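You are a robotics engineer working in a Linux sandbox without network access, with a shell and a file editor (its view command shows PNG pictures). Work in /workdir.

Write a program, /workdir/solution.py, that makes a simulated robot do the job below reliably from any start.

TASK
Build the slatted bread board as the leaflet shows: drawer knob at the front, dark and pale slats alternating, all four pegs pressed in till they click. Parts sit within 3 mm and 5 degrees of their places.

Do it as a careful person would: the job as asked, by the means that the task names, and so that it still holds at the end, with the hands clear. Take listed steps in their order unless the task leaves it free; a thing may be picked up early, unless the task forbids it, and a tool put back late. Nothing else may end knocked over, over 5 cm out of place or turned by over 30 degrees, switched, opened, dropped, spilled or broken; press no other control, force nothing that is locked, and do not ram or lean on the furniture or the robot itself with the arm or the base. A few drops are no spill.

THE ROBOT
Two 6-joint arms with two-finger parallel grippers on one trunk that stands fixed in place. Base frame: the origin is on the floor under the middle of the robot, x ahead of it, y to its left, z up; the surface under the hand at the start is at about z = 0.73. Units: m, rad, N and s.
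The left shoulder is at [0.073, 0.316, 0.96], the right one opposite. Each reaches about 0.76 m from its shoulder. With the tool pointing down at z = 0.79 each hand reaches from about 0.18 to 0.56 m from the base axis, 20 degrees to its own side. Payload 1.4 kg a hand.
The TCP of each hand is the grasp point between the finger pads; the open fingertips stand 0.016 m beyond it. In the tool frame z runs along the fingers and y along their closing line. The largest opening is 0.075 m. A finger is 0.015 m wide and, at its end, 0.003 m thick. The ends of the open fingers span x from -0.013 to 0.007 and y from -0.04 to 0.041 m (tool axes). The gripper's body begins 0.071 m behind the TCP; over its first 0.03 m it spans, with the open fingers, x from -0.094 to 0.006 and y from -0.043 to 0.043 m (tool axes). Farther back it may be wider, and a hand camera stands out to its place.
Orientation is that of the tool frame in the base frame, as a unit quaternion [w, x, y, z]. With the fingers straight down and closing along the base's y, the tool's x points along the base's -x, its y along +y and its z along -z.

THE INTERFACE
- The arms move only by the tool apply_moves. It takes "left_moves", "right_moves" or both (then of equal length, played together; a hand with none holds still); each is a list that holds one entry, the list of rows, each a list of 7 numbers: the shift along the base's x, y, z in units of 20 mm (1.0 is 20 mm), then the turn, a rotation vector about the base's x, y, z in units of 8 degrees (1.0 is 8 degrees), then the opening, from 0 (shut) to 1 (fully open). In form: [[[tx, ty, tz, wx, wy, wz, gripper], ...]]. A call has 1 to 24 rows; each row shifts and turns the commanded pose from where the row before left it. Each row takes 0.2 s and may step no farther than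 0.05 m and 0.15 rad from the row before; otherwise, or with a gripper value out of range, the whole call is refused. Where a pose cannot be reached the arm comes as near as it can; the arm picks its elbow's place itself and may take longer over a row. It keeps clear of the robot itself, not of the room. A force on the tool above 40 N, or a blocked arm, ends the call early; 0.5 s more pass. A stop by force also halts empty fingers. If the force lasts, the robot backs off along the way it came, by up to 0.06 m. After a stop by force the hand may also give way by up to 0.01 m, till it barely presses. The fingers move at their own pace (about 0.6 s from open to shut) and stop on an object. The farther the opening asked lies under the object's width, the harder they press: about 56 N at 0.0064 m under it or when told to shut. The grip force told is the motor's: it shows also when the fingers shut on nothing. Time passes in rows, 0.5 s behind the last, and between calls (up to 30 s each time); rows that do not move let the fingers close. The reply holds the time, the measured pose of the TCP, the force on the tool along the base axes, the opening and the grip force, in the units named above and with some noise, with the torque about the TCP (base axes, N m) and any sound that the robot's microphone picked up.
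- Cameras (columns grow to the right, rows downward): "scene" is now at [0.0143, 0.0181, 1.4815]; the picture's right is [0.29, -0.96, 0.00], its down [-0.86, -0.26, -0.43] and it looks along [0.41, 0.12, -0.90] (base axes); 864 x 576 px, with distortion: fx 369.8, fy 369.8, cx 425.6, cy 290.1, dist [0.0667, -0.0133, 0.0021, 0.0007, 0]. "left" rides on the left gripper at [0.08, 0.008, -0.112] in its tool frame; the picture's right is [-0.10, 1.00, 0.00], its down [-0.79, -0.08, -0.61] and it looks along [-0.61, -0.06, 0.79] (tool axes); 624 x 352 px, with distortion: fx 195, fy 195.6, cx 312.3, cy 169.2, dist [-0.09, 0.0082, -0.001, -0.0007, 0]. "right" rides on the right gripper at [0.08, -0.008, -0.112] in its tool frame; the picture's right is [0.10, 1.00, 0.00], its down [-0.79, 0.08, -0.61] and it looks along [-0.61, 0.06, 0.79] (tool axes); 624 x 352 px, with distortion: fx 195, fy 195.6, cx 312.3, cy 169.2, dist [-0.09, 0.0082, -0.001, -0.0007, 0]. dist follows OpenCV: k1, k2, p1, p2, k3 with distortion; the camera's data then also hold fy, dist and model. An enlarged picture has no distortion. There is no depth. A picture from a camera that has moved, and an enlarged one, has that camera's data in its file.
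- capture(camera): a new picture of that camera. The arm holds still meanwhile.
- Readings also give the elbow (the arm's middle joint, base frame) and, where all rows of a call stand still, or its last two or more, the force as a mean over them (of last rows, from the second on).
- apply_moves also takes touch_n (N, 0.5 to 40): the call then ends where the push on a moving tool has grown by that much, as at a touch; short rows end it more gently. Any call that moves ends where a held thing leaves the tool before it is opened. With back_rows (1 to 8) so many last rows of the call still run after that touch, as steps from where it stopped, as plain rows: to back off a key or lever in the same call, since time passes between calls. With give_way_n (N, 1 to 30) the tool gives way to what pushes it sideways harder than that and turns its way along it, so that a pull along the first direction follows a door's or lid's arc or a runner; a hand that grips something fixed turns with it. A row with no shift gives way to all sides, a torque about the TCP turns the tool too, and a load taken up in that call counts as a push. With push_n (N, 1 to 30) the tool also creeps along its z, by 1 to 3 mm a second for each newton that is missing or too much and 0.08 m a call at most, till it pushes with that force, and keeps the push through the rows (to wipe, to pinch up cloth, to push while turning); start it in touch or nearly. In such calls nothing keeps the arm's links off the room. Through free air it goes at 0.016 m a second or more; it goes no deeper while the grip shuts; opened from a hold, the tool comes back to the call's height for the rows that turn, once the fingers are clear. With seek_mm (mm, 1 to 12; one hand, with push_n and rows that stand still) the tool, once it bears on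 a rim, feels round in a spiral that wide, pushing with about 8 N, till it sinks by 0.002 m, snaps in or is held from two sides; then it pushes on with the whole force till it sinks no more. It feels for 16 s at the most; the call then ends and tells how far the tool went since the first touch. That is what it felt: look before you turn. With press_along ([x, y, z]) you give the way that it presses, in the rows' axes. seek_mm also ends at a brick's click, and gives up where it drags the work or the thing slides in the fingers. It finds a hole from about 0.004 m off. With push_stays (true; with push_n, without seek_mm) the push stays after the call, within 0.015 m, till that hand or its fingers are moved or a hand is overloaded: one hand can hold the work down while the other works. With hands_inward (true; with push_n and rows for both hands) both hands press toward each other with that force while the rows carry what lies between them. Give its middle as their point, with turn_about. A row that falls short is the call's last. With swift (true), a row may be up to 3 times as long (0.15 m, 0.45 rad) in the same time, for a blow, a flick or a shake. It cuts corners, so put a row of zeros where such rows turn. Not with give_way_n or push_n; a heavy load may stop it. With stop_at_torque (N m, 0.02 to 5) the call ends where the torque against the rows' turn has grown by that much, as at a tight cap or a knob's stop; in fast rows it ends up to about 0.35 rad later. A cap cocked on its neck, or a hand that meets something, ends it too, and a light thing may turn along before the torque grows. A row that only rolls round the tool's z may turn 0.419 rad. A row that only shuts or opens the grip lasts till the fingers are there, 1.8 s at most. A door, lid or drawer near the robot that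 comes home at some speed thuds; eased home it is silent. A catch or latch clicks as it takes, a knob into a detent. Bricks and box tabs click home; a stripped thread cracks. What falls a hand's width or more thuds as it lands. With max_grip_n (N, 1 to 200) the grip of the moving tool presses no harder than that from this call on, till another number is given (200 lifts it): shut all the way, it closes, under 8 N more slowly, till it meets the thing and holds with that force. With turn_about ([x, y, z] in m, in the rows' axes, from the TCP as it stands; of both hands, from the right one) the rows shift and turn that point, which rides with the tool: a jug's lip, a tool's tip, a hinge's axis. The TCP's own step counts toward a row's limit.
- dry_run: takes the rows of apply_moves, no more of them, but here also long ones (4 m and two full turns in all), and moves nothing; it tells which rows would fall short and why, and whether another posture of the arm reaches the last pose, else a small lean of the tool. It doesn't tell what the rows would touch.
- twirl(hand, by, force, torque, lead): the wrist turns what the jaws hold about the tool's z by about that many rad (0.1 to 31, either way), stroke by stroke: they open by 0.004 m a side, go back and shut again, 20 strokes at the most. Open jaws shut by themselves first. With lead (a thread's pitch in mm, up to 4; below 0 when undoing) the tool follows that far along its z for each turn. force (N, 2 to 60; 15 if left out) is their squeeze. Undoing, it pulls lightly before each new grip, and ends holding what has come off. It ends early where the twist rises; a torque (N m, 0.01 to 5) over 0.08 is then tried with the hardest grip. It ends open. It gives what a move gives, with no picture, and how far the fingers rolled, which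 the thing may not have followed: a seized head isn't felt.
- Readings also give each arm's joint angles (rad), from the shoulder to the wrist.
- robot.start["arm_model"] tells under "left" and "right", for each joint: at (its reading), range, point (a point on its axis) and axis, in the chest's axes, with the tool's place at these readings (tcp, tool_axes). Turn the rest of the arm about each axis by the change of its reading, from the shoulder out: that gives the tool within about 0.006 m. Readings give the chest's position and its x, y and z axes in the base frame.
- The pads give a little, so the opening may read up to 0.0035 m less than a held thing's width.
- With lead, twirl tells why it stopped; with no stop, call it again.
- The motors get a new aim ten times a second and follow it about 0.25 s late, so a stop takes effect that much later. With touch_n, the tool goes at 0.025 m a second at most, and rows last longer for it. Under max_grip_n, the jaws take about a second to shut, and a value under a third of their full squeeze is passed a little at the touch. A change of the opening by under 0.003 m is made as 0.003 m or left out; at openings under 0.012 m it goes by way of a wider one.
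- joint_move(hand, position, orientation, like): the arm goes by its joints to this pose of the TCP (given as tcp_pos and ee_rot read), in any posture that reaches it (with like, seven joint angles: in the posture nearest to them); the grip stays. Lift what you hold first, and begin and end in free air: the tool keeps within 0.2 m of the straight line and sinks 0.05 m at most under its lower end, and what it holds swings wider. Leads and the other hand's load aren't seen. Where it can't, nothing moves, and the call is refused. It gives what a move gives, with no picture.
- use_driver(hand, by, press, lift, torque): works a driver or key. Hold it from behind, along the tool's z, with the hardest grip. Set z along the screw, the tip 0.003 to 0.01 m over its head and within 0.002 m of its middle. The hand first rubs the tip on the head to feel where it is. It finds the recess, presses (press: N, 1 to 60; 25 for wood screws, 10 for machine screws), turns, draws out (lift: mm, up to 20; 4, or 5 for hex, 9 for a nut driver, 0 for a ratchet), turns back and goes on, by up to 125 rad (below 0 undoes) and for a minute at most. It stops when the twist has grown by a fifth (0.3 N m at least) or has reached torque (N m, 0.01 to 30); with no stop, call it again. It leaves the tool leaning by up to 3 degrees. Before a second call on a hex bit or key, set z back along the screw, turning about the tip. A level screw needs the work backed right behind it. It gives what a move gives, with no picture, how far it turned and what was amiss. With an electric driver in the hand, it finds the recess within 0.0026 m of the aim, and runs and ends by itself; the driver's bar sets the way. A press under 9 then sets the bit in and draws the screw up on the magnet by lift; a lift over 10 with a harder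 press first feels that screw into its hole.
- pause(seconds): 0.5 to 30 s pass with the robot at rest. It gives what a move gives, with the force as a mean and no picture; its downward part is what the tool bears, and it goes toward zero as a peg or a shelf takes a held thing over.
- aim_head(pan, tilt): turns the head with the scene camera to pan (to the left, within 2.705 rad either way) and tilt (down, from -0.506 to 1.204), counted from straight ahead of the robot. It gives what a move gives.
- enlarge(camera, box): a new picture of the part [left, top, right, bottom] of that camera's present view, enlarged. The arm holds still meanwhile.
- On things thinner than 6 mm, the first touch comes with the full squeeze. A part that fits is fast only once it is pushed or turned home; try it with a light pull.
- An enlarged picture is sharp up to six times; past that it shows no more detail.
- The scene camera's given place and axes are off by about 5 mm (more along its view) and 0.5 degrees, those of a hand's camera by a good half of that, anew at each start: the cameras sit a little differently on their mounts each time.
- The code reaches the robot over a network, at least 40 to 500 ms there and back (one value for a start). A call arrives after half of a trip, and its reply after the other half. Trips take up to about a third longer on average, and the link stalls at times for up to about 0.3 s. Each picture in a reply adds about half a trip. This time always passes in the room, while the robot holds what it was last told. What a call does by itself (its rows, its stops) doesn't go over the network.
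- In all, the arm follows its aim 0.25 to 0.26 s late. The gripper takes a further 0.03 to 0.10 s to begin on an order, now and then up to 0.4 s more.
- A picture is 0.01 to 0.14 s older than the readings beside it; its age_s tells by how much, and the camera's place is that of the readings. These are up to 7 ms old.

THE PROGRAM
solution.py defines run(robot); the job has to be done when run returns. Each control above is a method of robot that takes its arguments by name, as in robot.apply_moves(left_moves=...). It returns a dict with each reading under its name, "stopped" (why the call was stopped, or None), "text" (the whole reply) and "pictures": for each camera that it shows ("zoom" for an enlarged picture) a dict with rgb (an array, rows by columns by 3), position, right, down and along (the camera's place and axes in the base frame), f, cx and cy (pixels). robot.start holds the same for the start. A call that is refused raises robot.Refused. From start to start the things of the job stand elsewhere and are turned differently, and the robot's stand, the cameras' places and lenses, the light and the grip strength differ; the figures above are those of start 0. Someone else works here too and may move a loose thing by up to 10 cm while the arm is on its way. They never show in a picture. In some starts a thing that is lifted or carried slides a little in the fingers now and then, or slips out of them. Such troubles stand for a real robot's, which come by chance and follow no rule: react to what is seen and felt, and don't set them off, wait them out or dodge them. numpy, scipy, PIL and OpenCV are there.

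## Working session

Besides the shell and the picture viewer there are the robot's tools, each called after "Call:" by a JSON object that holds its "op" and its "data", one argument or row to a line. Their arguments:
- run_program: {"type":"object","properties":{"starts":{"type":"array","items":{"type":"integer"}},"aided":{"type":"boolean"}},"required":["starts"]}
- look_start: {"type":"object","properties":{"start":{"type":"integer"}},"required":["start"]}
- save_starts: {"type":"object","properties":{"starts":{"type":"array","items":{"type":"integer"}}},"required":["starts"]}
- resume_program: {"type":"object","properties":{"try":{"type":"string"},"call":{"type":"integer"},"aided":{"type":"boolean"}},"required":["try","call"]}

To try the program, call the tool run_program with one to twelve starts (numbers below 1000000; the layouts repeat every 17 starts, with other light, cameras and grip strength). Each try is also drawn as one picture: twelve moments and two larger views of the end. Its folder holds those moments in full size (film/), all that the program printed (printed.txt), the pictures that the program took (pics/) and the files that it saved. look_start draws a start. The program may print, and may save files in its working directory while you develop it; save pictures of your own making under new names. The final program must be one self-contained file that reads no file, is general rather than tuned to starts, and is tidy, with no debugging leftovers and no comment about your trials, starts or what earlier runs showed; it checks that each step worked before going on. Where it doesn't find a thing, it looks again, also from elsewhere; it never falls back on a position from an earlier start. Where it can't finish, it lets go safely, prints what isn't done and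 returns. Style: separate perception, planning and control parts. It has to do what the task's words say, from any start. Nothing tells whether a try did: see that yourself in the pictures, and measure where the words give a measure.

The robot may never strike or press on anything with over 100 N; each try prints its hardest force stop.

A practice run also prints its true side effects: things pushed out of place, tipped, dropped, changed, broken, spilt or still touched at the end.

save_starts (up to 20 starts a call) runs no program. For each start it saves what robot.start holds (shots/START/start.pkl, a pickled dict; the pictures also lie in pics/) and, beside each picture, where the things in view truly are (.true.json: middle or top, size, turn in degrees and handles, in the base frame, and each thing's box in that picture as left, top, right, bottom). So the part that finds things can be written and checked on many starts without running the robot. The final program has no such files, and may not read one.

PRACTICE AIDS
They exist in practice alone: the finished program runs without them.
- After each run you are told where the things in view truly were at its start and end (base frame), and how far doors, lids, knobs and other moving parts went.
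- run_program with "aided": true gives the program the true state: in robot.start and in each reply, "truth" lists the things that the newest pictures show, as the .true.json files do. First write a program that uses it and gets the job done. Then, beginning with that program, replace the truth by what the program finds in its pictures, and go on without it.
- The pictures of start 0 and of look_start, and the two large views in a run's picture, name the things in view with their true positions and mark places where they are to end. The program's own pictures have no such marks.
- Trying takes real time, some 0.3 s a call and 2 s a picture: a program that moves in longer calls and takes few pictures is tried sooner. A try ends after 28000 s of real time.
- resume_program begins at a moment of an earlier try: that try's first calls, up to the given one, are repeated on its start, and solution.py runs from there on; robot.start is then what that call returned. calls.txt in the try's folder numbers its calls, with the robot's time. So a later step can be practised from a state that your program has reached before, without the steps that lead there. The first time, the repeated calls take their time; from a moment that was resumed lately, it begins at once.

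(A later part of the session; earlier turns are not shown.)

```bash
cd /workdir; cat src/60_skills.py
```

```text
# ---------------------------------------------------------------------------
# Control: taking, fitting, sliding and pressing parts
# ---------------------------------------------------------------------------

PARKING = {"left": (0.45, -0.5, 1.45, 1.25, 0, 0), "right": (0, -0.5, 1.45, 1.25, 0, 0)}
TOOL_DOWN = turn(y=np.pi)
CARRIED = spread((0.4, 0.3, 0.8), (0.4, 0.9, 0.4))
PECKS = np.array([(0, 0, 0), (0, 0, 0), (1.6, 0, 0), (-1.6, 0, 0), (0, 1.6, 0), (0, -1.6, 0)]) * MM

# A gate is a rim that a part has to pass, with the way through it and the height under which
# the part is through (both heights in mm over its seat). Each stage gives the place of the
# part's lowest corner (mm across, along and over the rim), how far the part is tipped toward
# that corner (degrees along and across) and how far it is swung about its middle. The corner
# goes in first and slides up to the walls, which then guide the rest.
Gate = namedtuple("Gate", "rim stages through")
END_FIRST = [(0, -2.5, 2, 2.5, 0, 0), (0, -2.5, -6, 2.5, 0, 0), (0, 2.5, -6, 2.5, 0, 0),
             (0, 2.5, -7, 0, 0, 0), (0, 0.5, -11, 0, 0, 0)]
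SIDE_FIRST = [(-3, -4, 3, 4, 0, 0), (-3, -4, -7, 4, 0, 0), (-3, 5, -7, 4, 0, 0),
              (-3, 5, -8, 0, 0, 0), (-3, 1, -14, 0, 0, 0)]
CORNER_FIRST = [(-2.5, -2.5, 1.5, 2, 16, 0), (-2.5, -2.5, -5.5, 2, 16, 0), (-2.5, 3, -5.5, 2, 16, 0),
                (-2.5, 3, -5.5, 0, 16, 0), (3.5, 3, -6, 0, 16, 0), (3.5, 2.5, -6.5, 0, 14, 1.2),
                (3.5, 2.5, -7, 0, 11, -1.2), (3, 2, -7.5, 0, 7, 1.2), (3, 2, -8, 0, 3, -1.2),
                (1, 1, -9, 0, 0, 0), (0, 0, -13.5, 0, 0, 0)]
RIM_FIRST = [(-2.2, 0, 1.5, 0, 14, 0), (-2.2, 0, -3, 0, 14, 0), (3.5, 0, -3, 0, 14, 0),
             (3.5, 2, -3.5, 0, 12, 0), (3.5, -2, -4, 0, 9, 0), (2.5, 1.5, -4.5, 0, 5, 0),
             (1.5, -1, -5, 0, 2, 0), (0, 0, -7.5, 0, 0, 0)]


def straight(depth):
    return [(0, 0, 1.5, 0, 0, 0), (0, 0, -depth, 0, 0, 0)]


PEG_SET = 30
ONTO_DOWELS = Gate(DOWEL_HEIGHT, straight(DOWEL_HEIGHT + 1.5), 2.5)
INTO_NOTCHES = Gate(NOTCH_DEPTH, CORNER_FIRST, 2.3)
GATES = {
    "rail": [ONTO_DOWELS],
    "back": [Gate(RAIL_HEIGHT, END_FIRST, RAIL_HEIGHT - 6.5), ONTO_DOWELS],
    "drawer": [Gate(RAIL_HEIGHT, SIDE_FIRST, RAIL_HEIGHT - 8), Gate(0, straight(2), 4)],
    "dark": [INTO_NOTCHES],
    "pale": [INTO_NOTCHES],
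    "keeper": [Gate(0, straight(1), 4)],
}
THROUGH_KEEPER = Gate(KEEPER_TOP - PEG_SET, RIM_FIRST, KEEPER_TOP - PEG_SET - 3.8)
INTO_HOLDER = Gate(HOLDER_HEIGHT - 12, RIM_FIRST, HOLDER_HEIGHT - 12 - 3.8)

# One gate on a part's way, with the body that has the gate and the part's seat in that body's frame
Leg = namedtuple("Leg", "host seat gate")


def ends_of(part):
    """The middles of the two ends of a part's underside, or a peg's tip, in its own frame."""
    if part.kind == "peg":
        return np.zeros((1, 3))
    low, high = part.shape.bounds
    along = np.abs(GRIPS[part.kind].site[:3, 1]) * (high - low) / 2
    return (low + high) / 2 * (1, 1, 0) + np.array([-along, along])


def miss_of(part, goal):
    """How far a part's ends are from their places at a goal, in the room's axes."""
    return carry(part.T, ends_of(part)) - carry(goal, ends_of(part))


class Skills:
    def __init__(self, hands, table, eyes, planner):
        self.hands, self.table, self.eyes, self.planner = hands, table, eyes, planner
        self.attempt = None

    def travel(self, hand, goal):
        hand.follow(self.planner.route(hand, goal))

    def park(self, hand):
        if not hand.parked:
            self.travel(hand, hand.model.true(hand.model.kinematics.forward(np.array(PARKING[hand.side]))))
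            hand.parked = True

    def engage(self, hand):
        """Clears the other arm away, and trues this one up if that is still to do."""
        for other in self.hands:
            if other is not hand:
                self.park(other)
        if hand.calibrated:
            return
        side = 1 if hand.side == "left" else -1
        x, y, _ = self.table.base.centre
        hand.opening = FULL_OPENING
        for shift, z, yaw in ((0.05, 0.87, 0), (0.1, 0.85, -50)):
            goal = flat_pose(min(x - 0.07, 0.42), y + side * shift, z, side * yaw * DEG) @ TOOL_DOWN
            while hand.model.room(goal) < 0.1:
                goal = shifted(goal, 0.01 * unit(hand.model.kinematics.foot - goal[:3, 3]) * (1, 1, 0))
            self.travel(hand, goal)
            self.eyes.look(hand)
            if not hand.calibrated and self.eyes.find_fingers(hand):
                hand.calibrated = True
                self.eyes.look(hand)

    def withdraw(self, hand):
        """From wherever a step was broken off: puts back what the hand holds, and parks it."""
        if hand.parked:
            return
        hand.command = hand.reading
        if not hand.load and hand.opening == 0 and hand.width > 3 * MM:
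            hand.set_opening(min(hand.width + 6 * MM, FULL_OPENING))
        if hand.frame.T[2, 3] < TABLE_Z + 0.12:
            hand.go(shifted(hand.aim, UP * 35 * MM), 12 * MM)
        if hand.load:
            self.put_down(hand, self.planner.rest_for(hand))
        self.park(hand)

    def release(self, hand):
        """The last resort: lowers the load onto whatever is under it, and lets go."""
        part = hand.load
        if not part:
            return
        others = [b for b in self.table.obstacles() if b is not part]
        points = carry(part.T, SKINS[part.kind])
        drop = (points[:, 2] - heights(others, points[:, :2])).min()
        hand.trace([shifted(hand.aim, UP * -max(drop, 0))])
        self.let_go(hand, None)

    def search(self, kind):
        """Looks over the table from above the mats and the board, till a loose part of a kind is found."""
        table = self.table
        places = [body.centre for body in table.of_kind("mat", "base")]
        for (x, y, _), heading in itertools.product(places, (70, -70)):
            T = flat_pose(min(x, 0.45), y, 0.9, heading * DEG) @ TOOL_DOWN
            hand = max(self.hands, key=lambda h: h.model.room(T))
            if hand.model.room(T) > 0:
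                self.engage(hand)
                self.travel(hand, T)
                self.eyes.search(hand)
                if table.loose(kind):
                    return
        raise Setback("no %s was found" % kind)

    # -- taking -------------------------------------------------------------

    def grip(self, move):
        """Looks at a part from above it, goes down round it and shuts the fingers."""
        hand, part, planner, eyes = move.hand, move.part, self.planner, self.eyes
        self.engage(hand)
        T = planner.rolled(part, move.grasp, move.roll)
        self.attempt = hand, T
        hand.opening = planner.opening_for(part, T, move.width) or move.width + LETTING_GO
        self.travel(hand, shifted(T, UP * HOVER))
        low = part.corners[:, 2].max() + 5 * MM - carry(T, (0, 0, TIP))[2]
        subject = part.chain()[-1]
        level = subject.kind == "peg" or np.abs(subject.T[2, :3]).max() > 0.9999
        for height, shift in ((low, 3), (0, 1)):
            view = eyes.look(hand)
            doubt = leeway(subject, shift, 0.6 * shift) if level else spread(shift, 0.5 * shift)
            if not eyes.find_part(hand, view, subject, doubt, () if level else eyes.tiles):
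                part.misses += 1
                raise Setback("the %s isn't where it was" % part.kind)
            if height:
                eyes.mind_neighbours(hand, view)
            T = planner.rolled(part, move.grasp, move.roll)
            hand.go(shifted(T, UP * height), 12 * MM)
        hand.settle(T, PADS[None, :3, 3], 1.2 * MM, 2)
        hand.set_opening(0.0)
        note("shut", hand.width / MM, offset(T, hand.frame.T) / spread(1, 1))
        if not -3.5 * MM < hand.width - move.width < 2.5 * MM:
            part.misses += 1
            raise Setback("the fingers missed the %s" % part.kind)
        part.misses = 0

    def take(self, move):
        hand, part = move.hand, move.part
        self.grip(move)
        part.ride_on(hand.frame)
        part.local = self.squared(part, move.grasp)
        hand.load, hand.load_width = part, move.width
        start = hand.aim
        free = shifted(start, UP * (32 if part.kind == "peg" else 10) * MM)
        hand.follow([[start, free], [free, shifted(start, UP * HOVER)]], 14 * MM)
        doubt = spread((2, 0.6, 1.2), (1 + abs(move.roll) / 3, 1.2, 0.6))
        self.eyes.find_load(hand, [self.eyes.look(hand)], doubt)

    @staticmethod
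    def squared(part, grasp):
        """A part's pose in the hand once the pads have squared it up."""
        change = offset(PADS, part.local @ grasp @ PADS)
        if part.kind == "peg":
            change[3:] = 0
        return PADS @ nudge(change * (1, 0, 1, 0, 1, 0)) @ inverse(PADS) @ inverse(grasp)

    # -- putting ------------------------------------------------------------

    def bring(self, hand, T, tolerance, tries):
        """Holds the load at a pose in free air."""
        part = hand.load
        hand.settle(T @ inverse(part.local), carry(part.local, ends_of(part)), tolerance, tries)

    def lead(self, hand, poses, step=3 * MM):
        hand.trace([T @ inverse(hand.load.local) for T in poses], step)

    def let_go(self, hand, parent):
        part = hand.load
        part.ride_on(parent)
        hand.load = None
        hand.set_opening(hand.load_width + LETTING_GO)
        rise = max(part.corners[:, 2].max() + 8 * MM - carry(hand.frame.T, (0, 0, TIP))[2], 15 * MM)
        hand.go(shifted(hand.aim, UP * rise), 10 * MM)
        return part

    def put_down(self, hand, rest):
        part = hand.load
        self.attempt = hand, rest @ inverse(part.local)
        if part.kind == "peg" and rest[2, 2] > 0.9:
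            return self.put_in_holder(hand, rest)
        above = shifted(rest, UP * 22 * MM)
        self.travel(hand, above @ inverse(part.local))
        self.eyes.find_load(hand, [self.eyes.look(hand)], CARRIED)
        self.bring(hand, above, 1.5 * MM, 2)
        down = shifted(rest, UP * -2 * MM) @ inverse(part.local)
        hand.play(paced([hand.aim, down], 5 * MM, ease=False), touch_n=10)
        self.let_go(hand, None).put(rest)

    def put_in_holder(self, hand, rest):
        holder = self.table.nearest("holder", rest[:3, 3])
        self.insert(hand, [Leg(holder, pose(UP * 12 * MM, inverse(holder.T) @ rest), INTO_HOLDER)])
        self.let_go(hand, None).put(rest)

    def put_in(self, hand, seat):
        """Fits the load to the board and lets go of it."""
        part, base = hand.load, self.table.base
        self.attempt = hand, base.T @ seat @ inverse(part.local)
        if part.kind == "peg":
            self.set_peg(hand, seat)
        else:
            self.insert(hand, [Leg(base, seat, gate) for gate in GATES[part.kind]])
        self.let_go(hand, base)
        part.local = seat.copy()
        if part.kind == "peg":
            self.eyes.find_depth(part, [self.eyes.look(hand, without=[part])], hand.bodies)

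    def set_peg(self, hand, seat):
        """Leads a peg through the keeper, which lies loose and slides with it, into the rail."""
        keeper = self.table.nearest("keeper", (self.table.base.T @ seat)[:3, 3])
        over_hole = inverse(keeper.local) @ seat
        over_hole[:2, 3] = 0, np.sign(over_hole[1, 3]) * HOLE_Y * MM
        leg = Leg(keeper, over_hole, THROUGH_KEEPER)
        keeper.trusted = False
        try:
            self.insert(hand, [leg], lambda: self.peck(hand, leg, seat))
        finally:
            keeper.trusted = True

    def peck(self, hand, leg, seat):
        """With a peg in the keeper's hole: draws that over the rail's, and dips till the peg sinks.

        The keeper shows where the peg is better than the peg does, since its height is known.
        """
        peg, base, keeper = hand.load, self.table.base, leg.host
        rail_top = (RAIL_TOP - PEG_SET) * MM
        poised = shifted(seat, UP * (rail_top + 3 * MM))
        for aside in PECKS:
            self.bring(hand, base.T @ poised, MM, 2)
            self.sight(hand, keeper, True)
            tip = peg.T[:3, 3]
            miss, ray = (keeper.T @ leg.seat)[:2, 3] - tip[:2], unit(tip - hand.camera.T[:3, 3])
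            rise = ray[2] * (miss @ ray[:2]) / (ray[:2] @ ray[:2] + 0.15)
            note("peck", aside / MM, "hole", (keeper.local @ leg.seat)[:2, 3] / MM - seat[:2, 3] / MM, "peg", miss / MM, rise / MM, "ray", ray[:2] * 10)
            peg.put(shifted(peg.T, np.r_[miss, rise]))
            self.bring(hand, base.T @ shifted(poised, aside), 0.6 * MM, 3)
            self.lead(hand, [base.T @ shifted(poised, aside - UP * 13 * MM)], 2.5 * MM)
            if self.is_below(hand, base.T @ seat, rail_top - 4 * MM):
                self.lead(hand, [base.T @ shifted(seat, UP * -MM)])
                return True
        return False

    def insert(self, hand, legs, finish=lambda: True):
        """Brings the load through its gates to its seat, with a fresh start if it bears on a rim."""
        part, first = hand.load, legs[0]
        for attempt in range(4):
            ways = [self.way_in(hand, leg, attempt if leg is first else 0) for leg in legs]
            self.line_up(hand, first, ways[0])
            if all(self.pass_gate(hand, *pair, attempt) for pair in zip(legs, ways)) and finish():
                return
            height = miss_of(part, first.host.T @ first.seat)[:, 2].min()
            hand.trace([shifted(hand.aim, UP * ((first.gate.rim + 17) * MM - height))], 6 * MM)
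        raise Setback("the %s didn't go in" % part.kind)

    def way_in(self, hand, leg, attempt):
        """The load's poses at the stages of a gate, in the seat's frame.

        The end at the hand's camera goes first. Later attempts take another corner and a wider sweep.
        """
        part, grasp, goal = hand.load, inverse(hand.load.local), leg.host.T @ leg.seat
        stages = np.array(leg.gate.stages, float) * np.r_[np.full(2, 1.4 if attempt > 1 else 1), 1, 1, 1, 1]
        if part.kind == "peg":
            heading = np.arctan2(-grasp[0, 1], grasp[1, 1])
            corners = [(turn(z=heading + k * np.pi / 2), np.array([4 * MM, 0, 0]), 1, 1) for k in (0, 2, 1, 3)]
        else:
            axes = pose(R=GRIPS[part.kind].site)
            half = np.abs(carry(inverse(axes), part.shape.corners)).max(0)
            end = np.sign(carry(inverse(part.T @ axes), hand.camera.T[:3, 3])[1])
            corners = [(axes, half * (side, end, 0), side, end) for side in ((1, -1) if stages[0, 4] else (1,))]
        options = []
        for k, (axes, corner, side, end) in enumerate(corners):
            way = np.array([axes @ pose(corner + np.array([side * across, end * along, leg.gate.rim + up]) * MM)
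                            @ turn(x=-end * pitch * DEG) @ turn(y=side * roll * DEG) @ pose(-corner)
                            @ turn(z=swing * DEG) @ inverse(axes)
                            for across, along, up, pitch, roll, swing in stages])
            room = hand.model.room(goal @ way @ grasp).min()
            fits = room > 0 and self.planner.clear(goal @ way[len(way) // 3] @ grasp, hand.load_width, [part])
            merit = min(room, 0.15) - 0.06 * (k > 1) - 0.03 * (goal @ way[0] @ grasp)[2, 2]
            options.append((fits, merit, way))
        options.sort(key=lambda option: option[:2], reverse=True)
        return options[attempt % max(sum(option[0] for option in options), 1)][2]

    def line_up(self, hand, leg, way):
        """Holds the load over its first gate and measures both from there."""
        part = hand.load
        T = shifted(leg.host.T @ leg.seat @ way[0], UP * 14 * MM)
        if np.linalg.norm(offset(part.T, T)[:3]) < 40 * MM and miss_of(part, T)[:, 2].min() > -5 * MM and (
                np.linalg.norm(offset(part.T, T)[3:]) < 35 * DEG):
            hand.go(T @ inverse(part.local), 15 * MM)
        else:
            self.travel(hand, T @ inverse(part.local))
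        self.sight(hand, leg.host, False)

    def sight(self, hand, host, close):
        """Measures the load, and what it is to go into."""
        part, box = hand.load, WIDE_VIEW
        if close:
            ends = carry(part.T, ends_of(part))
            near = ends[np.linalg.norm(ends - hand.camera.T[:3, 3], axis=1).argmin()]
            if part.kind == "drawer":
                near = near + part.T[:3, :3] @ (0, -0.08, 0)
            around = np.array(list(itertools.product((-0.02, 0.02), (-0.02, 0.02), (-0.015, 0.015))))
            box = self.eyes.close_box(hand, np.vstack([near + around, hand.frame.T[:3, 3]]))
        view = self.eyes.look(hand, box)
        for body in host.chain()[::-1]:
            doubt = leeway(body, 0.7, 0.15) if close and body.trusted else leeway(body, 2, 0.5)
            if not self.eyes.find_part(hand, view, body, doubt):
                raise Setback("the %s isn't where it was" % body.kind)
        views = [view] + self.eyes.second_view(hand)
        if not self.eyes.find_load(hand, views, CARRIED * (2 if part.kind == "peg" else 1)):
            raise Setback("the %s has shifted in the fingers" % part.kind)

    def pass_gate(self, hand, leg, way, attempt):
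        """Leads the load through a gate; at a plain one it also feels about for the opening."""
        part, (host, seat, gate) = hand.load, leg
        self.bring(hand, shifted(host.T @ seat @ way[0], UP * 2.5 * MM), 1.2 * MM, 2)
        self.sight(hand, host, True)
        way = host.T @ seat @ way
        self.bring(hand, way[0], 0.6 * MM, 3)
        note("aimed", miss_of(part, way[0]) / MM)
        self.lead(hand, way[1:], 2.5 * MM)
        through = (gate.through + 0.3 * attempt) * MM
        if self.is_below(hand, host.T @ seat, through):
            return True
        if len(way) > 2 or not gate.rim:
            return False
        touching = shifted(way[0], UP * -4.5 * MM)
        middle = carry(touching, ends_of(part)).mean(0)
        self.lead(hand, [pose(middle + radius * np.array([np.cos(a), np.sin(a), 0]))
                         @ turn(z=radius / 0.15 * np.sin(2.5 * a)) @ pose(-middle) @ touching
                         for a, radius in zip(np.arange(36) * np.pi / 3, np.linspace(1.5, 4.5, 36) * MM)]
                  + [touching, way[-1]], 5 * MM)
        return self.is_below(hand, host.T @ seat, through)

    def is_below(self, hand, goal, height):
        """Whether the load is seen to have sunk to some height over a goal.

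        The soft arm's readings hide much of a blockage, and a bar pivots between the pads:
        so it is judged by a picture, and near the grip.
        """
        part = hand.load
        note("felt", miss_of(part, goal) / MM)
        self.eyes.look(hand, bent=True)
        points = np.zeros((1, 3))
        if part.kind != "peg":
            along, gripped = GRIPS[part.kind].site[:3, 1], (inverse(part.local) @ PADS)[:3, 3]
            points = np.array([gripped - 0.04 * along, gripped + 0.04 * along, points[0]])
        miss = carry(part.T, points) - carry(goal, points)
        note("gate", height / MM, miss / MM)
        return miss[:, 2].max() < height and np.linalg.norm(miss[:, :2], axis=1).max() < 8 * MM

    # -- sliding and pressing -------------------------------------------------

    def slide(self, move, body, goal, tolerance):
        """Grips a part and slides the body that it belongs to over what it rests on.

        It goes in short steps, each led by as much as the soft arm trailed in the one before.
        """
        hand = move.hand
        self.grip(move)
        start, hold = body.T, inverse(body.T) @ hand.frame.T
        way = offset(start, goal)
        count = int(np.linalg.norm(way[:2]) / (12 * MM) + abs(way[5]) / (5 * DEG)) + 1
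        for k in range(1, count + 9):
            lag = hand.aim[:3, 3] - hand.frame.T[:3, 3]
            twist = hand.aim @ inverse(hand.frame.T)
            if np.linalg.norm(lag) > 40 * MM or np.linalg.norm(rotvec(twist)) > 20 * DEG:
                raise Setback("the %s doesn't slide" % body.kind)
            T = between(start, goal, min(k / count, 1)) @ hold
            lag[2] = np.clip(lag[2], -10 * MM, -3 * MM)
            hand.trace([pose(T[:3, 3] + lag, twist @ T)], 6 * MM)
            now = hand.frame.T @ inverse(hold)
            body.put(flat_pose(*now[:2, 3], start[2, 3], yaw_of(now)))
            miss = offset(goal, body.T)
            note("slid", offset(goal, now) / spread(1, 1), lag / MM, rotvec(twist) / DEG)
            if k >= count and np.linalg.norm(miss[:2]) + 0.1 * abs(miss[5]) < tolerance:
                break
        hand.trace([shifted(body.T @ hold, UP * -MM)])
        hand.set_opening(move.width + 2 * LETTING_GO)
        hand.go(shifted(hand.aim, UP * HOVER), 15 * MM)

    def press(self, peg):
        """Presses a peg's head with the shut fingertips till it clicks; tells if it did."""
        base = self.table.base
        hand, T = self.planner.press_for(peg)
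        self.attempt = hand, T
        self.engage(hand)
        hold = inverse(peg.T) @ T
        hand.opening = 0.0
        self.travel(hand, shifted(T, UP * 25 * MM))
        for height in (8 * MM, 2 * MM):
            view = self.eyes.look(hand)
            self.eyes.find_part(hand, view, base, leeway(base, 2, 0.5))
            if self.eyes.find_depth(peg, [view], hand.bodies) < 0.4:
                raise Setback("a peg isn't where it was")
            hand.settle(shifted(peg.T @ hold, UP * height), FINGERTIP[None], 0.8 * MM, 3)
        start, clicked = hand.frame.T, False
        note("press", hand.side, angle_between(-T[:3, 2], UP) / DEG, peg.local[2, 3] / MM)
        for force in (6, 10, 14, 18, 22, 26, 30):
            hand.play([None] * 10, push_n=force, press_along=[0, 0, -1])
            note("pressed", force, carry(inverse(base.T) @ hand.frame.T, FINGERTIP) / MM,
                 offset(start, hand.frame.T)[3:] / DEG, hand.reply[hand.side + "_wrist_force"])
            clicked = "click" in hand.reply["text"]
            if clicked:
                break
        hand.go(shifted(start, UP * 15 * MM), 10 * MM)
        self.eyes.find_depth(peg, [self.eyes.look(hand, without=[peg])], hand.bodies)
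        return clicked
```

```bash
cd /workdir; cat src/70_job.py src/27_table.py
```

```text
# ---------------------------------------------------------------------------
# The job
# ---------------------------------------------------------------------------

# seats: the poses, in the base's frame, in which a part may be left at this place
Place = namedtuple("Place", "name kind seats")


def place(name, kind, xyz, yaws):
    return Place(name, kind, np.array([flat_pose(*np.array(xyz) * MM, yaw * DEG) for yaw in yaws]))


SIDES = (("right", 1), ("left", -1))
STEPS = [
    [place(side + " rail", "rail", (s * RAIL_X, 0, BASE_TOP), [90 + 90 * s]) for side, s in SIDES],
    [place("back rail", "back", (0, BACK_Y, BASE_TOP), (90, -90))],
    [place("drawer", "drawer", (0, -0.4, BASE_TOP), [0])],
    [place("dark slat %d" % (k + 4), "dark", (0, k * NOTCH_PITCH, SLAT_Z), (90, -90)) for k in (3, 1, -1, -3)],
    [place("pale slat %d" % (k + 4), "pale", (0, k * NOTCH_PITCH, SLAT_Z), (90, -90)) for k in (2, 0, -2)],
    [place(side + " keeper", "keeper", (s * RAIL_X, 0, RAIL_TOP), (0, 180)) for side, s in SIDES],
    [place("%s %s peg" % (end, side), "peg", (s * RAIL_X, e * HOLE_Y, PEG_SET), range(0, 360, 10))
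     for end, e in (("back", 1), ("front", -1)) for side, s in SIDES],
]
SLIDING = {"drawer": 2.0 * MM, "keeper": 3.5 * MM}  # parts that nothing locates, and how far off they may lie
HEAD_AIMS = ((0.15, 1.1), (0.0, 1.0), (0.35, 1.0), (0.15, 1.2))
PATIENCE, MOST_SETBACKS = 7, 40


def note(*words):
    pass


class Job:
    def __init__(self, robot):
        self.robot = robot
        self.hands = [Hand(robot, side) for side in ("left", "right")]
        self.table = Table()
        self.eyes = Eyes(robot, self.hands, self.table)
        self.planner = Planner(self.hands, self.table)
        self.skills = Skills(self.hands, self.table, self.eyes, self.planner)
        self.head_aims, self.trouble = itertools.cycle(HEAD_AIMS), None
        self.done, self.checked, self.clicked = {}, set(), set()

    def open_places(self, step):
        return [spot for spot in step if spot.name not in self.done]

    # -- keeping track --------------------------------------------------------

    def take_stock(self):
        """Clears the hands away and brings the model of the table up to date."""
        for hand in self.hands:
            self.skills.withdraw(hand)
        if self.table.base is None:
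            self.eyes.aim_head(*next(self.head_aims))
            if not self.eyes.first_survey():
                raise Setback("the mats or the base weren't found")
            return
        if not self.eyes.view_table(whole=True):
            raise Setback("the board wasn't found")
        self.check_parts()
        self.eyes.survey()
        for spot in next(filter(None, map(self.open_places, STEPS)), ()):
            self.recognise(spot)

    def inspect(self):
        for hand in self.hands:
            self.skills.park(hand)
        self.skills.attempt = None
        if not (self.eyes.view_table(whole=False) and self.check_parts()):
            raise Setback("a part isn't in its place")

    def check_parts(self):
        """Measures the parts that are new or could have moved; those out of place count as loose again."""
        all_well = True
        for spot in itertools.chain(*STEPS):
            part = self.done.get(spot.name)
            if part is None or (spot.name in self.checked and part.kind not in ("peg", *SLIDING)):
                continue
            if self.is_seated(part, spot):
                self.checked.add(spot.name)
                continue
            all_well = False
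            del self.done[spot.name]
            self.checked.discard(spot.name)
            self.clicked.discard(spot.name)
            part.ride_on(None)
        return all_well

    def is_seated(self, part, spot):
        known = spot.name in self.checked
        if part.kind == "peg":
            share = self.eyes.find_depth(part, self.eyes.tiles)
            return share > (0.25 if known else 0.45) and part.local[2, 3] < (RAIL_TOP - 4) * MM
        before = part.local
        share = self.eyes.stray_of(part)
        if share < 0.5:
            part.local = before
            return known and share > 0.25
        seat, miss = self.nearest_seat(part, spot)
        if part.kind not in SLIDING and miss < 2.5 * MM:
            part.local = seat.copy()
        return miss < SLIDING.get(part.kind, 2.5 * MM)

    def nearest_seat(self, part, spot):
        """The seat that a part is nearest to, and how far its ends are off along any of the base's axes."""
        base = self.table.base.T
        misses = [np.abs(miss_of(part, base @ seat) @ base[:3, :3]).max() for seat in spot.seats]
        return spot.seats[np.argmin(misses)], min(misses)

    def recognise(self, spot):
        """A part that was lost on its way may have come to sit in its place."""
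        table = self.table
        if spot.kind == "peg" and len(table.of_kind("peg")) < KIT["peg"]:
            peg = Body("peg", spot.seats[0], table.base)
            table.bodies.append(peg)
            if self.eyes.find_depth(peg, self.eyes.tiles) < 0.55:
                table.bodies.remove(peg)
            elif peg.local[2, 3] < (RAIL_TOP - 4) * MM:
                self.done[spot.name] = peg
            else:
                peg.ride_on(None)
        for part in table.loose(spot.kind) if spot.kind != "peg" else ():
            if self.nearest_seat(part, spot)[1] < 1.8 * MM:
                part.ride_on(table.base)
                self.done[spot.name] = part

    # -- building ---------------------------------------------------------------

    def parts_for(self, spots):
        """The loose parts to choose from; one that lies on the board has to be cleared first."""
        table, kind = self.table, spots[0].kind
        if not table.loose(kind):
            self.skills.search(kind)
        parts = sorted(table.loose(kind), key=lambda b: b.centre[0])
        astray = [b for b in parts if footprint_has(table.base, b.centre, 10 * MM)]
        there = (table.base.T @ spots[0].seats[0])[:3, 3]
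        return [min(astray, key=lambda b: np.linalg.norm(b.centre - there))] if astray else parts

    def fill(self, spots):
        """Takes a part to one of these places, or to where it can be taken better."""
        table, planner, skills = self.table, self.planner, self.skills
        parts = self.parts_for(spots)
        if spots[0].kind in SLIDING and self.slide_home(parts[0], spots[0]):
            return
        options = [(planner.move_for(parts, table.base.T @ s.seats), s) for s in spots]
        options = [option for option in options if option[0]]
        if not options:
            raise Setback("no way was found to fit the " + spots[0].name)
        move, spot = max(options, key=lambda option: option[0].cost)
        hand, part = move.hand, move.part
        note("MOVE", spot.name, hand.side, move.cost, move.roll, move.rest is not None, "w", move.width / MM, "p", angle_between(-move.grasp[:3, 2], UP) / DEG)
        skills.take(move)
        goals = table.base.T @ spot.seats if move.rest is None else move.rest[None]
        k = planner.goal_for(hand, goals)
        if k is None:
            skills.put_down(hand, planner.rest_for(hand))
        elif move.rest is not None:
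            skills.put_down(hand, move.rest)
        else:
            skills.put_in(hand, spot.seats[k])
            self.done[spot.name] = part

    def slide_home(self, part, spot):
        """Slides a part that lies flat close by its place; tells if it is such a one."""
        goal = self.table.base.T @ self.nearest_seat(part, spot)[0]
        near = (np.abs(offset(goal, part.T)) < spread((20, 40, 2), (1.5, 1.5, 12))).all()
        move = near and self.planner.direct(part, goal[None])
        if move:
            note("SLIDE", spot.name, offset(goal, part.T) / spread(1, 1))
            self.skills.slide(move, part, goal, 1.2 * MM)
            part.ride_on(self.table.base)
            self.done[spot.name] = part
        return bool(move)

    def draw_board_near(self):
        """Slides the board toward the robot, by a rail, till both arms can work on all of it."""
        table, base = self.table, self.table.base
        mats = table.of_kind("mat")
        front = min(mat.corners[:, 0].min() for mat in mats)
        heading = np.mean([yaw_of(mat.T) for mat in mats])
        middle = np.mean([mat.T[:2, 3] for mat in mats], 0)
        x = max(0.39, front + 0.085)
        goal = flat_pose(x, middle[1] + (x - middle[0]) * np.tan(heading), TABLE_Z, heading - np.pi / 2)
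        way = offset(base.T, goal)
        if abs(way[1]) < 15 * MM and abs(way[5]) < 7 * DEG:
            return
        moves = (self.planner.direct(rail, (goal @ rail.local)[None], TOWING_GRASPS)
                 for rail in table.of_kind("rail"))
        move = min(filter(None, moves), key=lambda m: m.cost, default=None)
        if move:
            note("DRAG", move.hand.side, move.cost, way / spread(1, 1))
            self.checked.clear()
            self.skills.slide(move, base, goal, 9 * MM)
            self.inspect()

    def build(self):
        for number, step in enumerate(STEPS):
            if all(spot.name in self.checked for spot in step):
                continue
            if number == 1 and self.open_places(step):
                self.draw_board_near()
            for _ in range(3 * len(step)):
                spots = self.open_places(step)
                if spots:
                    self.fill(spots if number == 0 else spots[:1])
            if self.open_places(step):
                raise Setback("a part couldn't be brought to its place")
            self.inspect()
        for spot in STEPS[-1]:
            if spot.name not in self.clicked and self.skills.press(self.done[spot.name]):
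                self.clicked.add(spot.name)
        self.inspect()
        if len(self.clicked) < len(STEPS[-1]):
            raise Setback("a peg didn't click")

    def work(self):
        """Builds on till the board is done, or setbacks come with no progress between them."""
        best, in_a_row = 0, 0
        for _ in range(MOST_SETBACKS):
            try:
                self.take_stock()
                self.build()
                return True
            except (Setback, self.robot.Refused) as setback:
                note("SETBACK", setback)
                self.trouble = setback
            if self.skills.attempt:
                hand, T = self.skills.attempt
                hand.mishaps.append(T)
                self.skills.attempt = None
            progress = len(self.done) + len(self.checked) + len(self.clicked)
            best, in_a_row = max(best, progress), 1 if progress > best else in_a_row + 1
            if in_a_row == PATIENCE:
                break
        return False

    def give_up(self):
        for hand in self.hands:
            for step in (self.skills.withdraw, self.skills.release, self.skills.withdraw):
                try:
                    step(hand)
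                except (Setback, self.robot.Refused):
                    continue
        left = [spot.name for spot in itertools.chain(*STEPS) if spot.name not in self.checked]
        left += ["pressing the " + spot.name for spot in STEPS[-1] if spot.name not in self.clicked]
        print("Stopped, because %s. Not done: %s." % (self.trouble, ", ".join(left) or "the last check"))


def run(robot):
    job = Job(robot)
    if job.work():
        print("The bread board is built, and all four pegs have clicked.")
    else:
        job.give_up()
class Table:
    """What is known to be on the table."""

    CELL = 4 * MM

    def __init__(self):
        self.bodies, self.racks, self.lost, self.base = [], [], [], None
        self.area = np.array([0.12, -0.75]), np.array([0.8, 0.8])
        self.fence = np.array([-1.0, -0.45, TABLE_Z]), np.array([0.7, 1.0, 2.0])

    def of_kind(self, *kinds):
        return [b for b in self.bodies if b.kind in kinds]

    def loose(self, *kinds):
        return [b for b in self.of_kind(*kinds) if b.parent is None]

    def nearest(self, kind, point):
        return min(self.of_kind(kind), key=lambda b: np.linalg.norm(b.centre - point))

    def board(self):
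        return [b for b in self.bodies if self.base in b.chain()]

    def obstacles(self):
        return self.bodies + self.racks

    def bound(self):
        """Keeps the work over the mats: a wall or the leaflet may stand beyond them."""
        corners = np.vstack([mat.corners for mat in self.of_kind("mat")])
        low, high = corners.min(0), corners.max(0)
        self.area = low[:2] - (0.08, 0.1), high[:2] + (0.08, 0.1)
        self.fence = (np.array([-1.0, min(low[1] - 0.09, -0.42), TABLE_Z]),
                      np.array([high[0] + 0.1, max(high[1] + 0.15, 0.6), 2.0]))

    def add_racks(self):
        """Slats and keeper strips lie across two bars each."""
        for kinds in (("dark", "pale"), ("keeper",)):
            parts = [b for b in self.of_kind(*kinds) if on_rack(b)]
            if not parts:
                continue
            heading = np.median([(yaw_of(b.T) + np.pi / 2) % np.pi - np.pi / 2 for b in parts])
            across, along = (np.array([b.T[:2, 3] for b in parts]) @ rotation(UP * heading)[:2, :2]).T
            shape = Shape()
            for y in np.median(along) / MM + np.array([-60, 60]):
                shape.box((across.min() / MM - 24, across.max() / MM + 24), (y - 5, y + 5), (-8, 0), "pale")
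            self.racks.append(Body("rack", flat_pose(0, 0, RACK_Z, heading), shape=shape))

    def cells(self, xy):
        low, high = self.area
        return tuple(np.moveaxis(np.rint((np.clip(xy, low, high) - low) / self.CELL).astype(int), -1, 0))

    def floor_plan(self, part):
        """The height of what a part could be put on, and where something else is in the way."""
        size = np.array(self.cells(self.area[1])) + 1
        levels, blocked = np.full(size, TABLE_Z, np.float32), np.ones(size, np.uint8)

        def draw(picture, points, value):
            outline = np.array(self.cells(points[:, :2]), np.int32).T[:, ::-1].copy()
            cv2.fillConvexPoly(picture, cv2.convexHull(outline), float(value))

        mats = np.vstack([mat.corners for mat in self.of_kind("mat")])
        for shift in (-0.02, 0.0):
            draw(blocked, mats + (shift, 0, 0), 0)
        for body in self.obstacles():
            for k, piece in enumerate(body.shape.pieces if body is not part else ()):
                points = carry(body.T, piece)
                if body.kind in ("mat", "base") and k == 0:
                    draw(levels, points, points[:, 2].max())
                elif np.ptp(piece[:, 2]) > 1.2 * MM:
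                    draw(blocked, points, 1)
        return levels, blocked > 0
```

```bash
cd /workdir/dev; cat t50.py; cat snap.py; cat snaplib.py; python3 -c "
import numpy as np
a=np.load('/tmp/k.npy'); print(a.shape)
for j in range(6):
    x,y=a[:,j],a[:,6+j]
    print(j,'k',(x@y)/(x@x),'k2',(y@y)/(x@y),'corr',np.corrcoef(x,y)[0,1],'range',np.abs(x).max(),np.abs(y).max())
"
```

```text
# joint stiffness: changes of (command - reading) against changes of joint torque between successive plain calls
from lib import *
rows=[]
def jac(k,q):
    T=k.forward(q); J=[]
    for e in np.eye(6):
        B=k.forward(q+1e-5*e); J.append(np.r_[B[:3,3]-T[:3,3],rotvec(B@inverse(T))]/1e-5)
    return np.array(J).T
for run in sys.argv[1:]:
    S,L=pickle.load(open(f'/workdir/runs/{run}/log.pkl','rb'))
    chest=pose(S["chest position"],np.array(S["chest axes"]).T)
    for side in ('left','right'):
        k=Kinematics(S['arm_model'][side],chest); prev=None
        for i,(n,kw,r) in enumerate(L):
            if n!='apply_moves' or side+'_moves' not in kw: continue
            T=pose(r[side+'_tcp_pos'],from_quaternion(r[side+'_ee_rot'])); q=k.joints(T)
            tau=jac(k,q).T@np.r_[r[side+'_wrist_force'],r[side+'_torque']]
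            R=np.array(kw[side+'_moves'][0]); D=np.eye(4)
            for x in R: D[:3,3]+=x[:3]*0.02; D[:3,:3]=rotation(x[3:6]*8*DEG)@D[:3,:3]
            if prev is not None and not r['stopped'] and 'push_n' not in kw and np.linalg.norm(D[:3,3])<0.04 and prev[3]==R[-1,6]:
                T0,q0,tau0,_=prev
                qc=k.joints(pose(T0[:3,3]+D[:3,3],D@T0))
                rows.append(np.r_[(q-qc),tau-tau0])
            prev=None if r['stopped'] or 'push_n' in kw else (T,q,tau,R[-1,6])
    del S,L
X=np.array(rows); np.save('/tmp/k.npy',X); print(len(X))
import matplotlib; matplotlib.use('Agg'); import matplotlib.pyplot as plt
f,a=plt.subplots(2,3,figsize=(13,7))
for j in range(6):
    x,y=X[:,j],X[:,6+j]; print(j,'k',(x@y)/(x@x),(y@y)/(x@y)); a.flat[j].plot(x/DEG,y,'.',ms=3); a.flat[j].grid()
plt.savefig('../tmp/a.png',dpi=80)
# snapshots of the whole job just before chosen methods of a logged run (replayed with the run's own code)
import os,sys,pickle,copy,types
os.environ.setdefault('OMP_NUM_THREADS','1'); os.environ.setdefault('OPENBLAS_NUM_THREADS','1')
run=sys.argv[1]
src=open(f'/workdir/runs/{run}/solution.py').read()
body,tail=src.split('# ======================= development only')
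lib=types.ModuleType('lib'); sys.modules['lib']=lib
exec(compile(body,'run','exec'),lib.__dict__)
for line in tail.split('\n'):
    if line.startswith('PATIENCE'): exec(line,lib.__dict__)
class Stop(BaseException): pass
class Replay:
    Refused=KeyError
    def __init__(s): s.start,s.L=pickle.load(open(f'/workdir/runs/{run}/log.pkl','rb')); s.k=0
    def __getattr__(s,name):
        if name.startswith('__'): raise AttributeError(name)
        def call(**kw):
            if s.k>=len(s.L): raise Stop()
            n,_,r=s.L[s.k]; s.k+=1
            if n!=name: print('diverged at',s.k,n,name); raise Stop()
            return r
        return call
    def __deepcopy__(s,memo): return None
lib.Shape.__deepcopy__=lambda s,memo:s
def view_copy(s,memo):
    v=lib.View.__new__(lib.View); v.__dict__.update(s.__dict__); v.frame=copy.deepcopy(s.frame,memo); v.image=None; return v
lib.View.__deepcopy__=view_copy
def hand_copy(s,memo):
    v=lib.Hand.__new__(lib.Hand); memo[id(s)]=v
    for k,x in s.__dict__.items(): v.__dict__[k]=x if k=='lens' else None if k in('robot','reply') else copy.deepcopy(x,memo)
    return v
lib.Hand.__deepcopy__=hand_copy
r=Replay(); job=lib.Job(r); out=[]
def hook(cls,name):
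    f=getattr(cls,name)
    def g(self,*a,**k):
        e=job.eyes
        out.append((r.k,name,copy.deepcopy(dict(table=job.table,hands=job.hands,tiles=e.tiles,scene=e.scene,done=job.done,checked=job.checked,args=a,kw=k,view=getattr(job,'last',None)))))
        return f(self,*a,**k)
    setattr(cls,name,g)
pic=lib.Hand.picture
def picture(s,*a,**k): job.last=pic(s,*a,**k); return job.last
lib.Hand.picture=picture
for cls,names in ((lib.Eyes,'find_part find_load find_depth survey follow_board mind_neighbours'),(lib.Planner,'goal_for move_for route'),(lib.Skills,'way_in pass_gate is_below grip let_go')):
    for n in names.split():
        if hasattr(cls,n): hook(cls,n)
try:
    if not job.work(): job.give_up()
except Stop: pass
pickle.dump(out,open(f'/workdir/snaps/{run}.pkl','wb')); print(run,len(out),r.k,len(r.L))
from lib import *
import lib,copy,functools
Shape.__deepcopy__=lambda s,memo:s
class Old:
    def __new__(cls,*a): o=object.__new__(cls); o.t=a; return o
class U(pickle.Unpickler):
    def find_class(s,m,n):
        if m=='lib': return lib.__dict__.get(n,Old)
        return super().find_class(m,n)
def lit(v):
    if isinstance(v,View) and v.image is None: v.image=cv2.GaussianBlur(v.rgb.astype(np.float32),(0,0),0.7)
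    return v
class Snap: pass
def snaps(run,tag=None,calls=None):
    for k,name,d in U(open(f'/workdir/snaps/{run}.pkl','rb')).load():
        if (tag and name not in tag.split()) or (calls and k not in calls): continue
        s=Snap(); s.__dict__.update(d); s.k,s.tag,s.run=k,name,run
        for v in [s.view,*s.args,*s.tiles]: lit(v)
        for b in s.table.bodies:
            if b.kind in SHAPES: b.shape=SHAPES[b.kind]
        s.eyes=Eyes(None,s.hands,s.table); s.eyes.tiles,s.eyes.scene=s.tiles,s.scene
        s.planner=Planner(s.hands,s.table); s.skills=Skills(s.hands,s.table,s.eyes,s.planner)
        yield s
def snap(run,tag,k): return next(snaps(run,tag,[k]))
def say(*w): print('  ',*[np.round(x,2) if isinstance(x,(float,np.ndarray,tuple)) else x for x in w])
def label(im,t): cv2.putText(im,t,(5,18),0,0.5,(0,0,0),3); cv2.putText(im,t,(5,18),0,0.5,(0,255,255),1); return im
R10=['010_start%d'%s for s in (1,3,6,7,8,9,11,14,15,16)]
(888, 12)
0 k 11.695915193178589 k2 744.4545085484227 corr 0.12013038883330349 range 0.07969204955663 2.269360310828694
1 k 75.2876801048053 k2 491.7285292276114 corr 0.3914685071632286 range 0.10795214366309869 6.446032070440422
2 k 19.09260429397978 k2 1431.070212142797 corr 0.10848314167099954 range 0.04037729765596332 5.996174859398128
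3 k 7.191166262107656 k2 314.9301810100484 corr 0.1439909952278136 range 0.13305509017761796 2.724863517977287
4 k 1.4653591122985077 k2 398.48516827025287 corr 0.05887296794868615 range 0.08517112224531198 2.702265841699747
5 k 0.8996454847515083 k2 158.42205172486047 corr 0.07575624069610276 range 0.09195057330274703 0.41915989066332304
```

```bash
cd /workdir/dev; python3 -c "
import numpy as np
a=np.load('/tmp/k.npy')
for j in range(6):
    x,y=a[:,j],a[:,6+j]
    print(j, 'pct |x| deg',np.round(np.degrees(np.percentile(np.abs(x),[50,90,99])),2),'pct |y|',np.round(np.percentile(np.abs(y),[50,90,99]),2))
    o=np.argsort(-np.abs(y))[:14]
    print('   ',[(round(np.degrees(x[i]),2),round(y[i],2)) for i in o])
"; ls ../runs | grep 011; cat t38.py; cat lib.py | head -40
```

```text
0 pct |x| deg [0.07 0.2  0.54] pct |y| [0.24 0.61 1.22]
    [(np.float64(0.19), np.float64(2.27)), (np.float64(0.24), np.float64(1.9)), (np.float64(0.19), np.float64(-1.89)), (np.float64(-0.02), np.float64(-1.41)), (np.float64(0.23), np.float64(1.33)), (np.float64(0.09), np.float64(1.32)), (np.float64(0.15), np.float64(1.27)), (np.float64(0.07), np.float64(1.27)), (np.float64(0.22), np.float64(1.25)), (np.float64(0.08), np.float64(-1.22)), (np.float64(0.06), np.float64(-1.21)), (np.float64(-0.07), np.float64(1.18)), (np.float64(-0.24), np.float64(1.16)), (np.float64(0.25), np.float64(1.15))]
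1 pct |x| deg [0.17 0.5  0.91] pct |y| [0.45 1.69 4.96]
    [(np.float64(-0.91), np.float64(-6.45)), (np.float64(1.01), np.float64(6.4)), (np.float64(0.86), np.float64(6.1)), (np.float64(0.74), np.float64(6.07)), (np.float64(-0.82), np.float64(-5.78)), (np.float64(-0.79), np.float64(-5.74)), (np.float64(-0.61), np.float64(-5.54)), (np.float64(-0.57), np.float64(-5.14)), (np.float64(-0.32), np.float64(-5.07)), (np.float64(0.83), np.float64(4.94)), (np.float64(0.53), np.float64(4.8)), (np.float64(0.65), np.float64(4.74)), (np.float64(0.76), np.float64(4.69)), (np.float64(-0.62), np.float64(-4.59))]
2 pct |x| deg [0.22 0.69 1.34] pct |y| [0.68 1.92 3.99]
    [(np.float64(-0.66), np.float64(-6.0)), (np.float64(0.91), np.float64(5.08)), (np.float64(0.18), np.float64(4.63)), (np.float64(0.73), np.float64(4.61)), (np.float64(-0.56), np.float64(-4.42)), (np.float64(-0.06), np.float64(-4.36)), (np.float64(0.28), np.float64(-4.32)), (np.float64(-0.24), np.float64(-4.31)), (np.float64(-0.31), np.float64(-4.06)), (np.float64(0.22), np.float64(3.98)), (np.float64(-0.21), np.float64(-3.91)), (np.float64(0.81), np.float64(-3.87)), (np.float64(-0.12), np.float64(-3.77)), (np.float64(-0.59), np.float64(-3.76))]
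3 pct |x| deg [0.3  1.19 3.56] pct |y| [0.43 1.28 2.24]
    [(np.float64(0.04), np.float64(-2.72)), (np.float64(0.16), np.float64(-2.65)), (np.float64(0.61), np.float64(-2.57)), (np.float64(0.01), np.float64(2.41)), (np.float64(-0.61), np.float64(-2.37)), (np.float64(-0.93), np.float64(-2.34)), (np.float64(-0.23), np.float64(2.31)), (np.float64(0.35), np.float64(-2.27)), (np.float64(7.62), np.float64(2.26)), (np.float64(0.08), np.float64(2.24)), (np.float64(0.16), np.float64(-2.2)), (np.float64(-3.63), np.float64(-2.18)), (np.float64(0.4), np.float64(-2.16)), (np.float64(-2.3), np.float64(-2.13))]
4 pct |x| deg [0.12 0.48 1.96] pct |y| [0.1  0.25 0.58]
    [(np.float64(0.13), np.float64(2.7)), (np.float64(0.37), np.float64(-1.53)), (np.float64(0.09), np.float64(1.15)), (np.float64(4.88), np.float64(-1.08)), (np.float64(0.98), np.float64(-0.87)), (np.float64(-3.44), np.float64(-0.81)), (np.float64(4.27), np.float64(-0.77)), (np.float64(-0.01), np.float64(0.75)), (np.float64(-2.25), np.float64(-0.59)), (np.float64(-1.69), np.float64(-0.58)), (np.float64(-0.68), np.float64(-0.51)), (np.float64(0.16), np.float64(0.5)), (np.float64(-1.07), np.float64(-0.48)), (np.float64(0.34), np.float64(0.46))]
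5 pct |x| deg [0.11 0.47 1.39] pct |y| [0.04 0.13 0.27]
    [(np.float64(0.07), np.float64(0.42)), (np.float64(0.0), np.float64(0.39)), (np.float64(-0.11), np.float64(-0.39)), (np.float64(-0.24), np.float64(-0.38)), (np.float64(-0.51), np.float64(-0.37)), (np.float64(0.0), np.float64(-0.31)), (np.float64(-0.09), np.float64(0.28)), (np.float64(0.01), np.float64(0.28)), (np.float64(0.12), np.float64(0.28)), (np.float64(0.19), np.float64(0.27)), (np.float64(-0.06), np.float64(0.27)), (np.float64(0.06), np.float64(-0.26)), (np.float64(0.08), np.float64(0.26)), (np.float64(-0.13), np.float64(0.25))]
011_start17
011_start18
011_start19
011_start21
011_start22
011_start23
011_start25
011_start27
011_start29
011_start30
011_start31
011_start33
from lib import *
run,side=sys.argv[1:3]; a,b=map(int,sys.argv[3:5])
start,L=pickle.load(open(f'/workdir/runs/{run}/log.pkl','rb'))
for k in range(a,b+1):
    n,kw,r=L[k-1]
    if side+'_width' in r and n!='enlarge': print(k,n,len(kw.get(side+'_moves',[[]])[0]),round(r['time_s'],1),np.array(r[side+'_tcp_pos'])*1e3,'w',r[side+'_width'],'g',r[side+'_finger_force'],'F',r[side+'_wrist_force'],'T',r[side+'_torque'],r['stopped'] or '', 'REACH' if 'reach' in r['text'] else '')
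import glob,os,pickle,json,time,sys
os.environ.setdefault('OMP_NUM_THREADS','1'); os.environ.setdefault('OPENBLAS_NUM_THREADS','1')
for _f in sorted(glob.glob('/workdir/src/*.py')): exec(compile(open(_f).read(),_f,'exec'))
np.set_printoptions(precision=2,suppress=True,linewidth=170)
def draw(fit,k=0,sc=2):
    e=fit.edges[k]; im=cv2.resize(e.view.rgb[:,:,::-1],None,fx=sc,fy=sc,interpolation=cv2.INTER_CUBIC)
    d,w=e.peaks(); mv=e.linearise([])[0]
    ok=((np.abs(d-mv[:,None])<2.2*e.noise[:,None])&(w>0.3)).any(1)
    for uv,o in zip(e.uv+mv[:,None]*e.normal,ok):
        cv2.circle(im,tuple(np.round(((uv+0.5)*sc-0.5)*8).astype(int)),10,(0,255,0) if o else (255,0,255),-1,cv2.LINE_AA,3)
    return im
def grid(ims,nc):
    h=max(i.shape[0] for i in ims); w=max(i.shape[1] for i in ims)
    ims=[np.pad(i,((0,h-i.shape[0]),(0,w-i.shape[1]),(0,0))) for i in ims]
    while len(ims)%nc: ims.append(np.zeros_like(ims[0]))
    return np.vstack([np.hstack(ims[i:i+nc]) for i in range(0,len(ims),nc)])
KIND={'bread board base':'base','notched rail':'rail','back rail':'back','crumb drawer':'drawer','dark slat':'dark','pale slat':'pale','keeper strip':'keeper','locking peg':'peg'}
def truth_bodies(truth):
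    out=[]
    for t in truth:
        k=KIND[t['name']]
        if t['tilt']>1: continue
        a=t['yaw']*DEG+(np.pi/2 if k in('back','dark','pale') else 0)
        T=flat_pose(t['centre'][0],t['centre'][1],t['foot_top_z'][0],a)
        if k=='drawer': T=T@pose((0,0.0195,0))
        out.append(Body(k,T))
    return out
def six(v): return np.r_[v[:3]*1e3,v[3:]/DEG]
def undist(p):
    K=np.array([[p['f'],0,p['cx']],[0,p['fy'],p['cy']],[0,0,1]]); K2=K.copy(); K2[1,1]=p['f']
    return dict(p,rgb=cv2.undistort(p['rgb'],K,np.array(p['dist'],float),None,K2))
def survey_tiles(tiles,verbose=True):
    cam=Frame(camera_pose(tiles[0])); views=[View(p,cam) for p in tiles]
    area=(0.15,-0.56),(0.72,0.70); B=[]; F=Finder(PlanView(views,*area),B); t=time.time()
    F.find('mat',2,0.35); F.find('base',1,0.45)
    free={cam:spread(5,0.5)}; free.update({b:leeway(b,5,2) for b in B})
    f=Fit(views,B,free).refine(5*MM,3*MM,1.9*MM)
    F.plan=PlanView(views,*area); F.find_kit()
    free={cam:spread(5,0.5)}; free.update({b:leeway(b,5,2) for b in B})
    f=Fit(views,B,free).refine(3*MM,1.9*MM)
```

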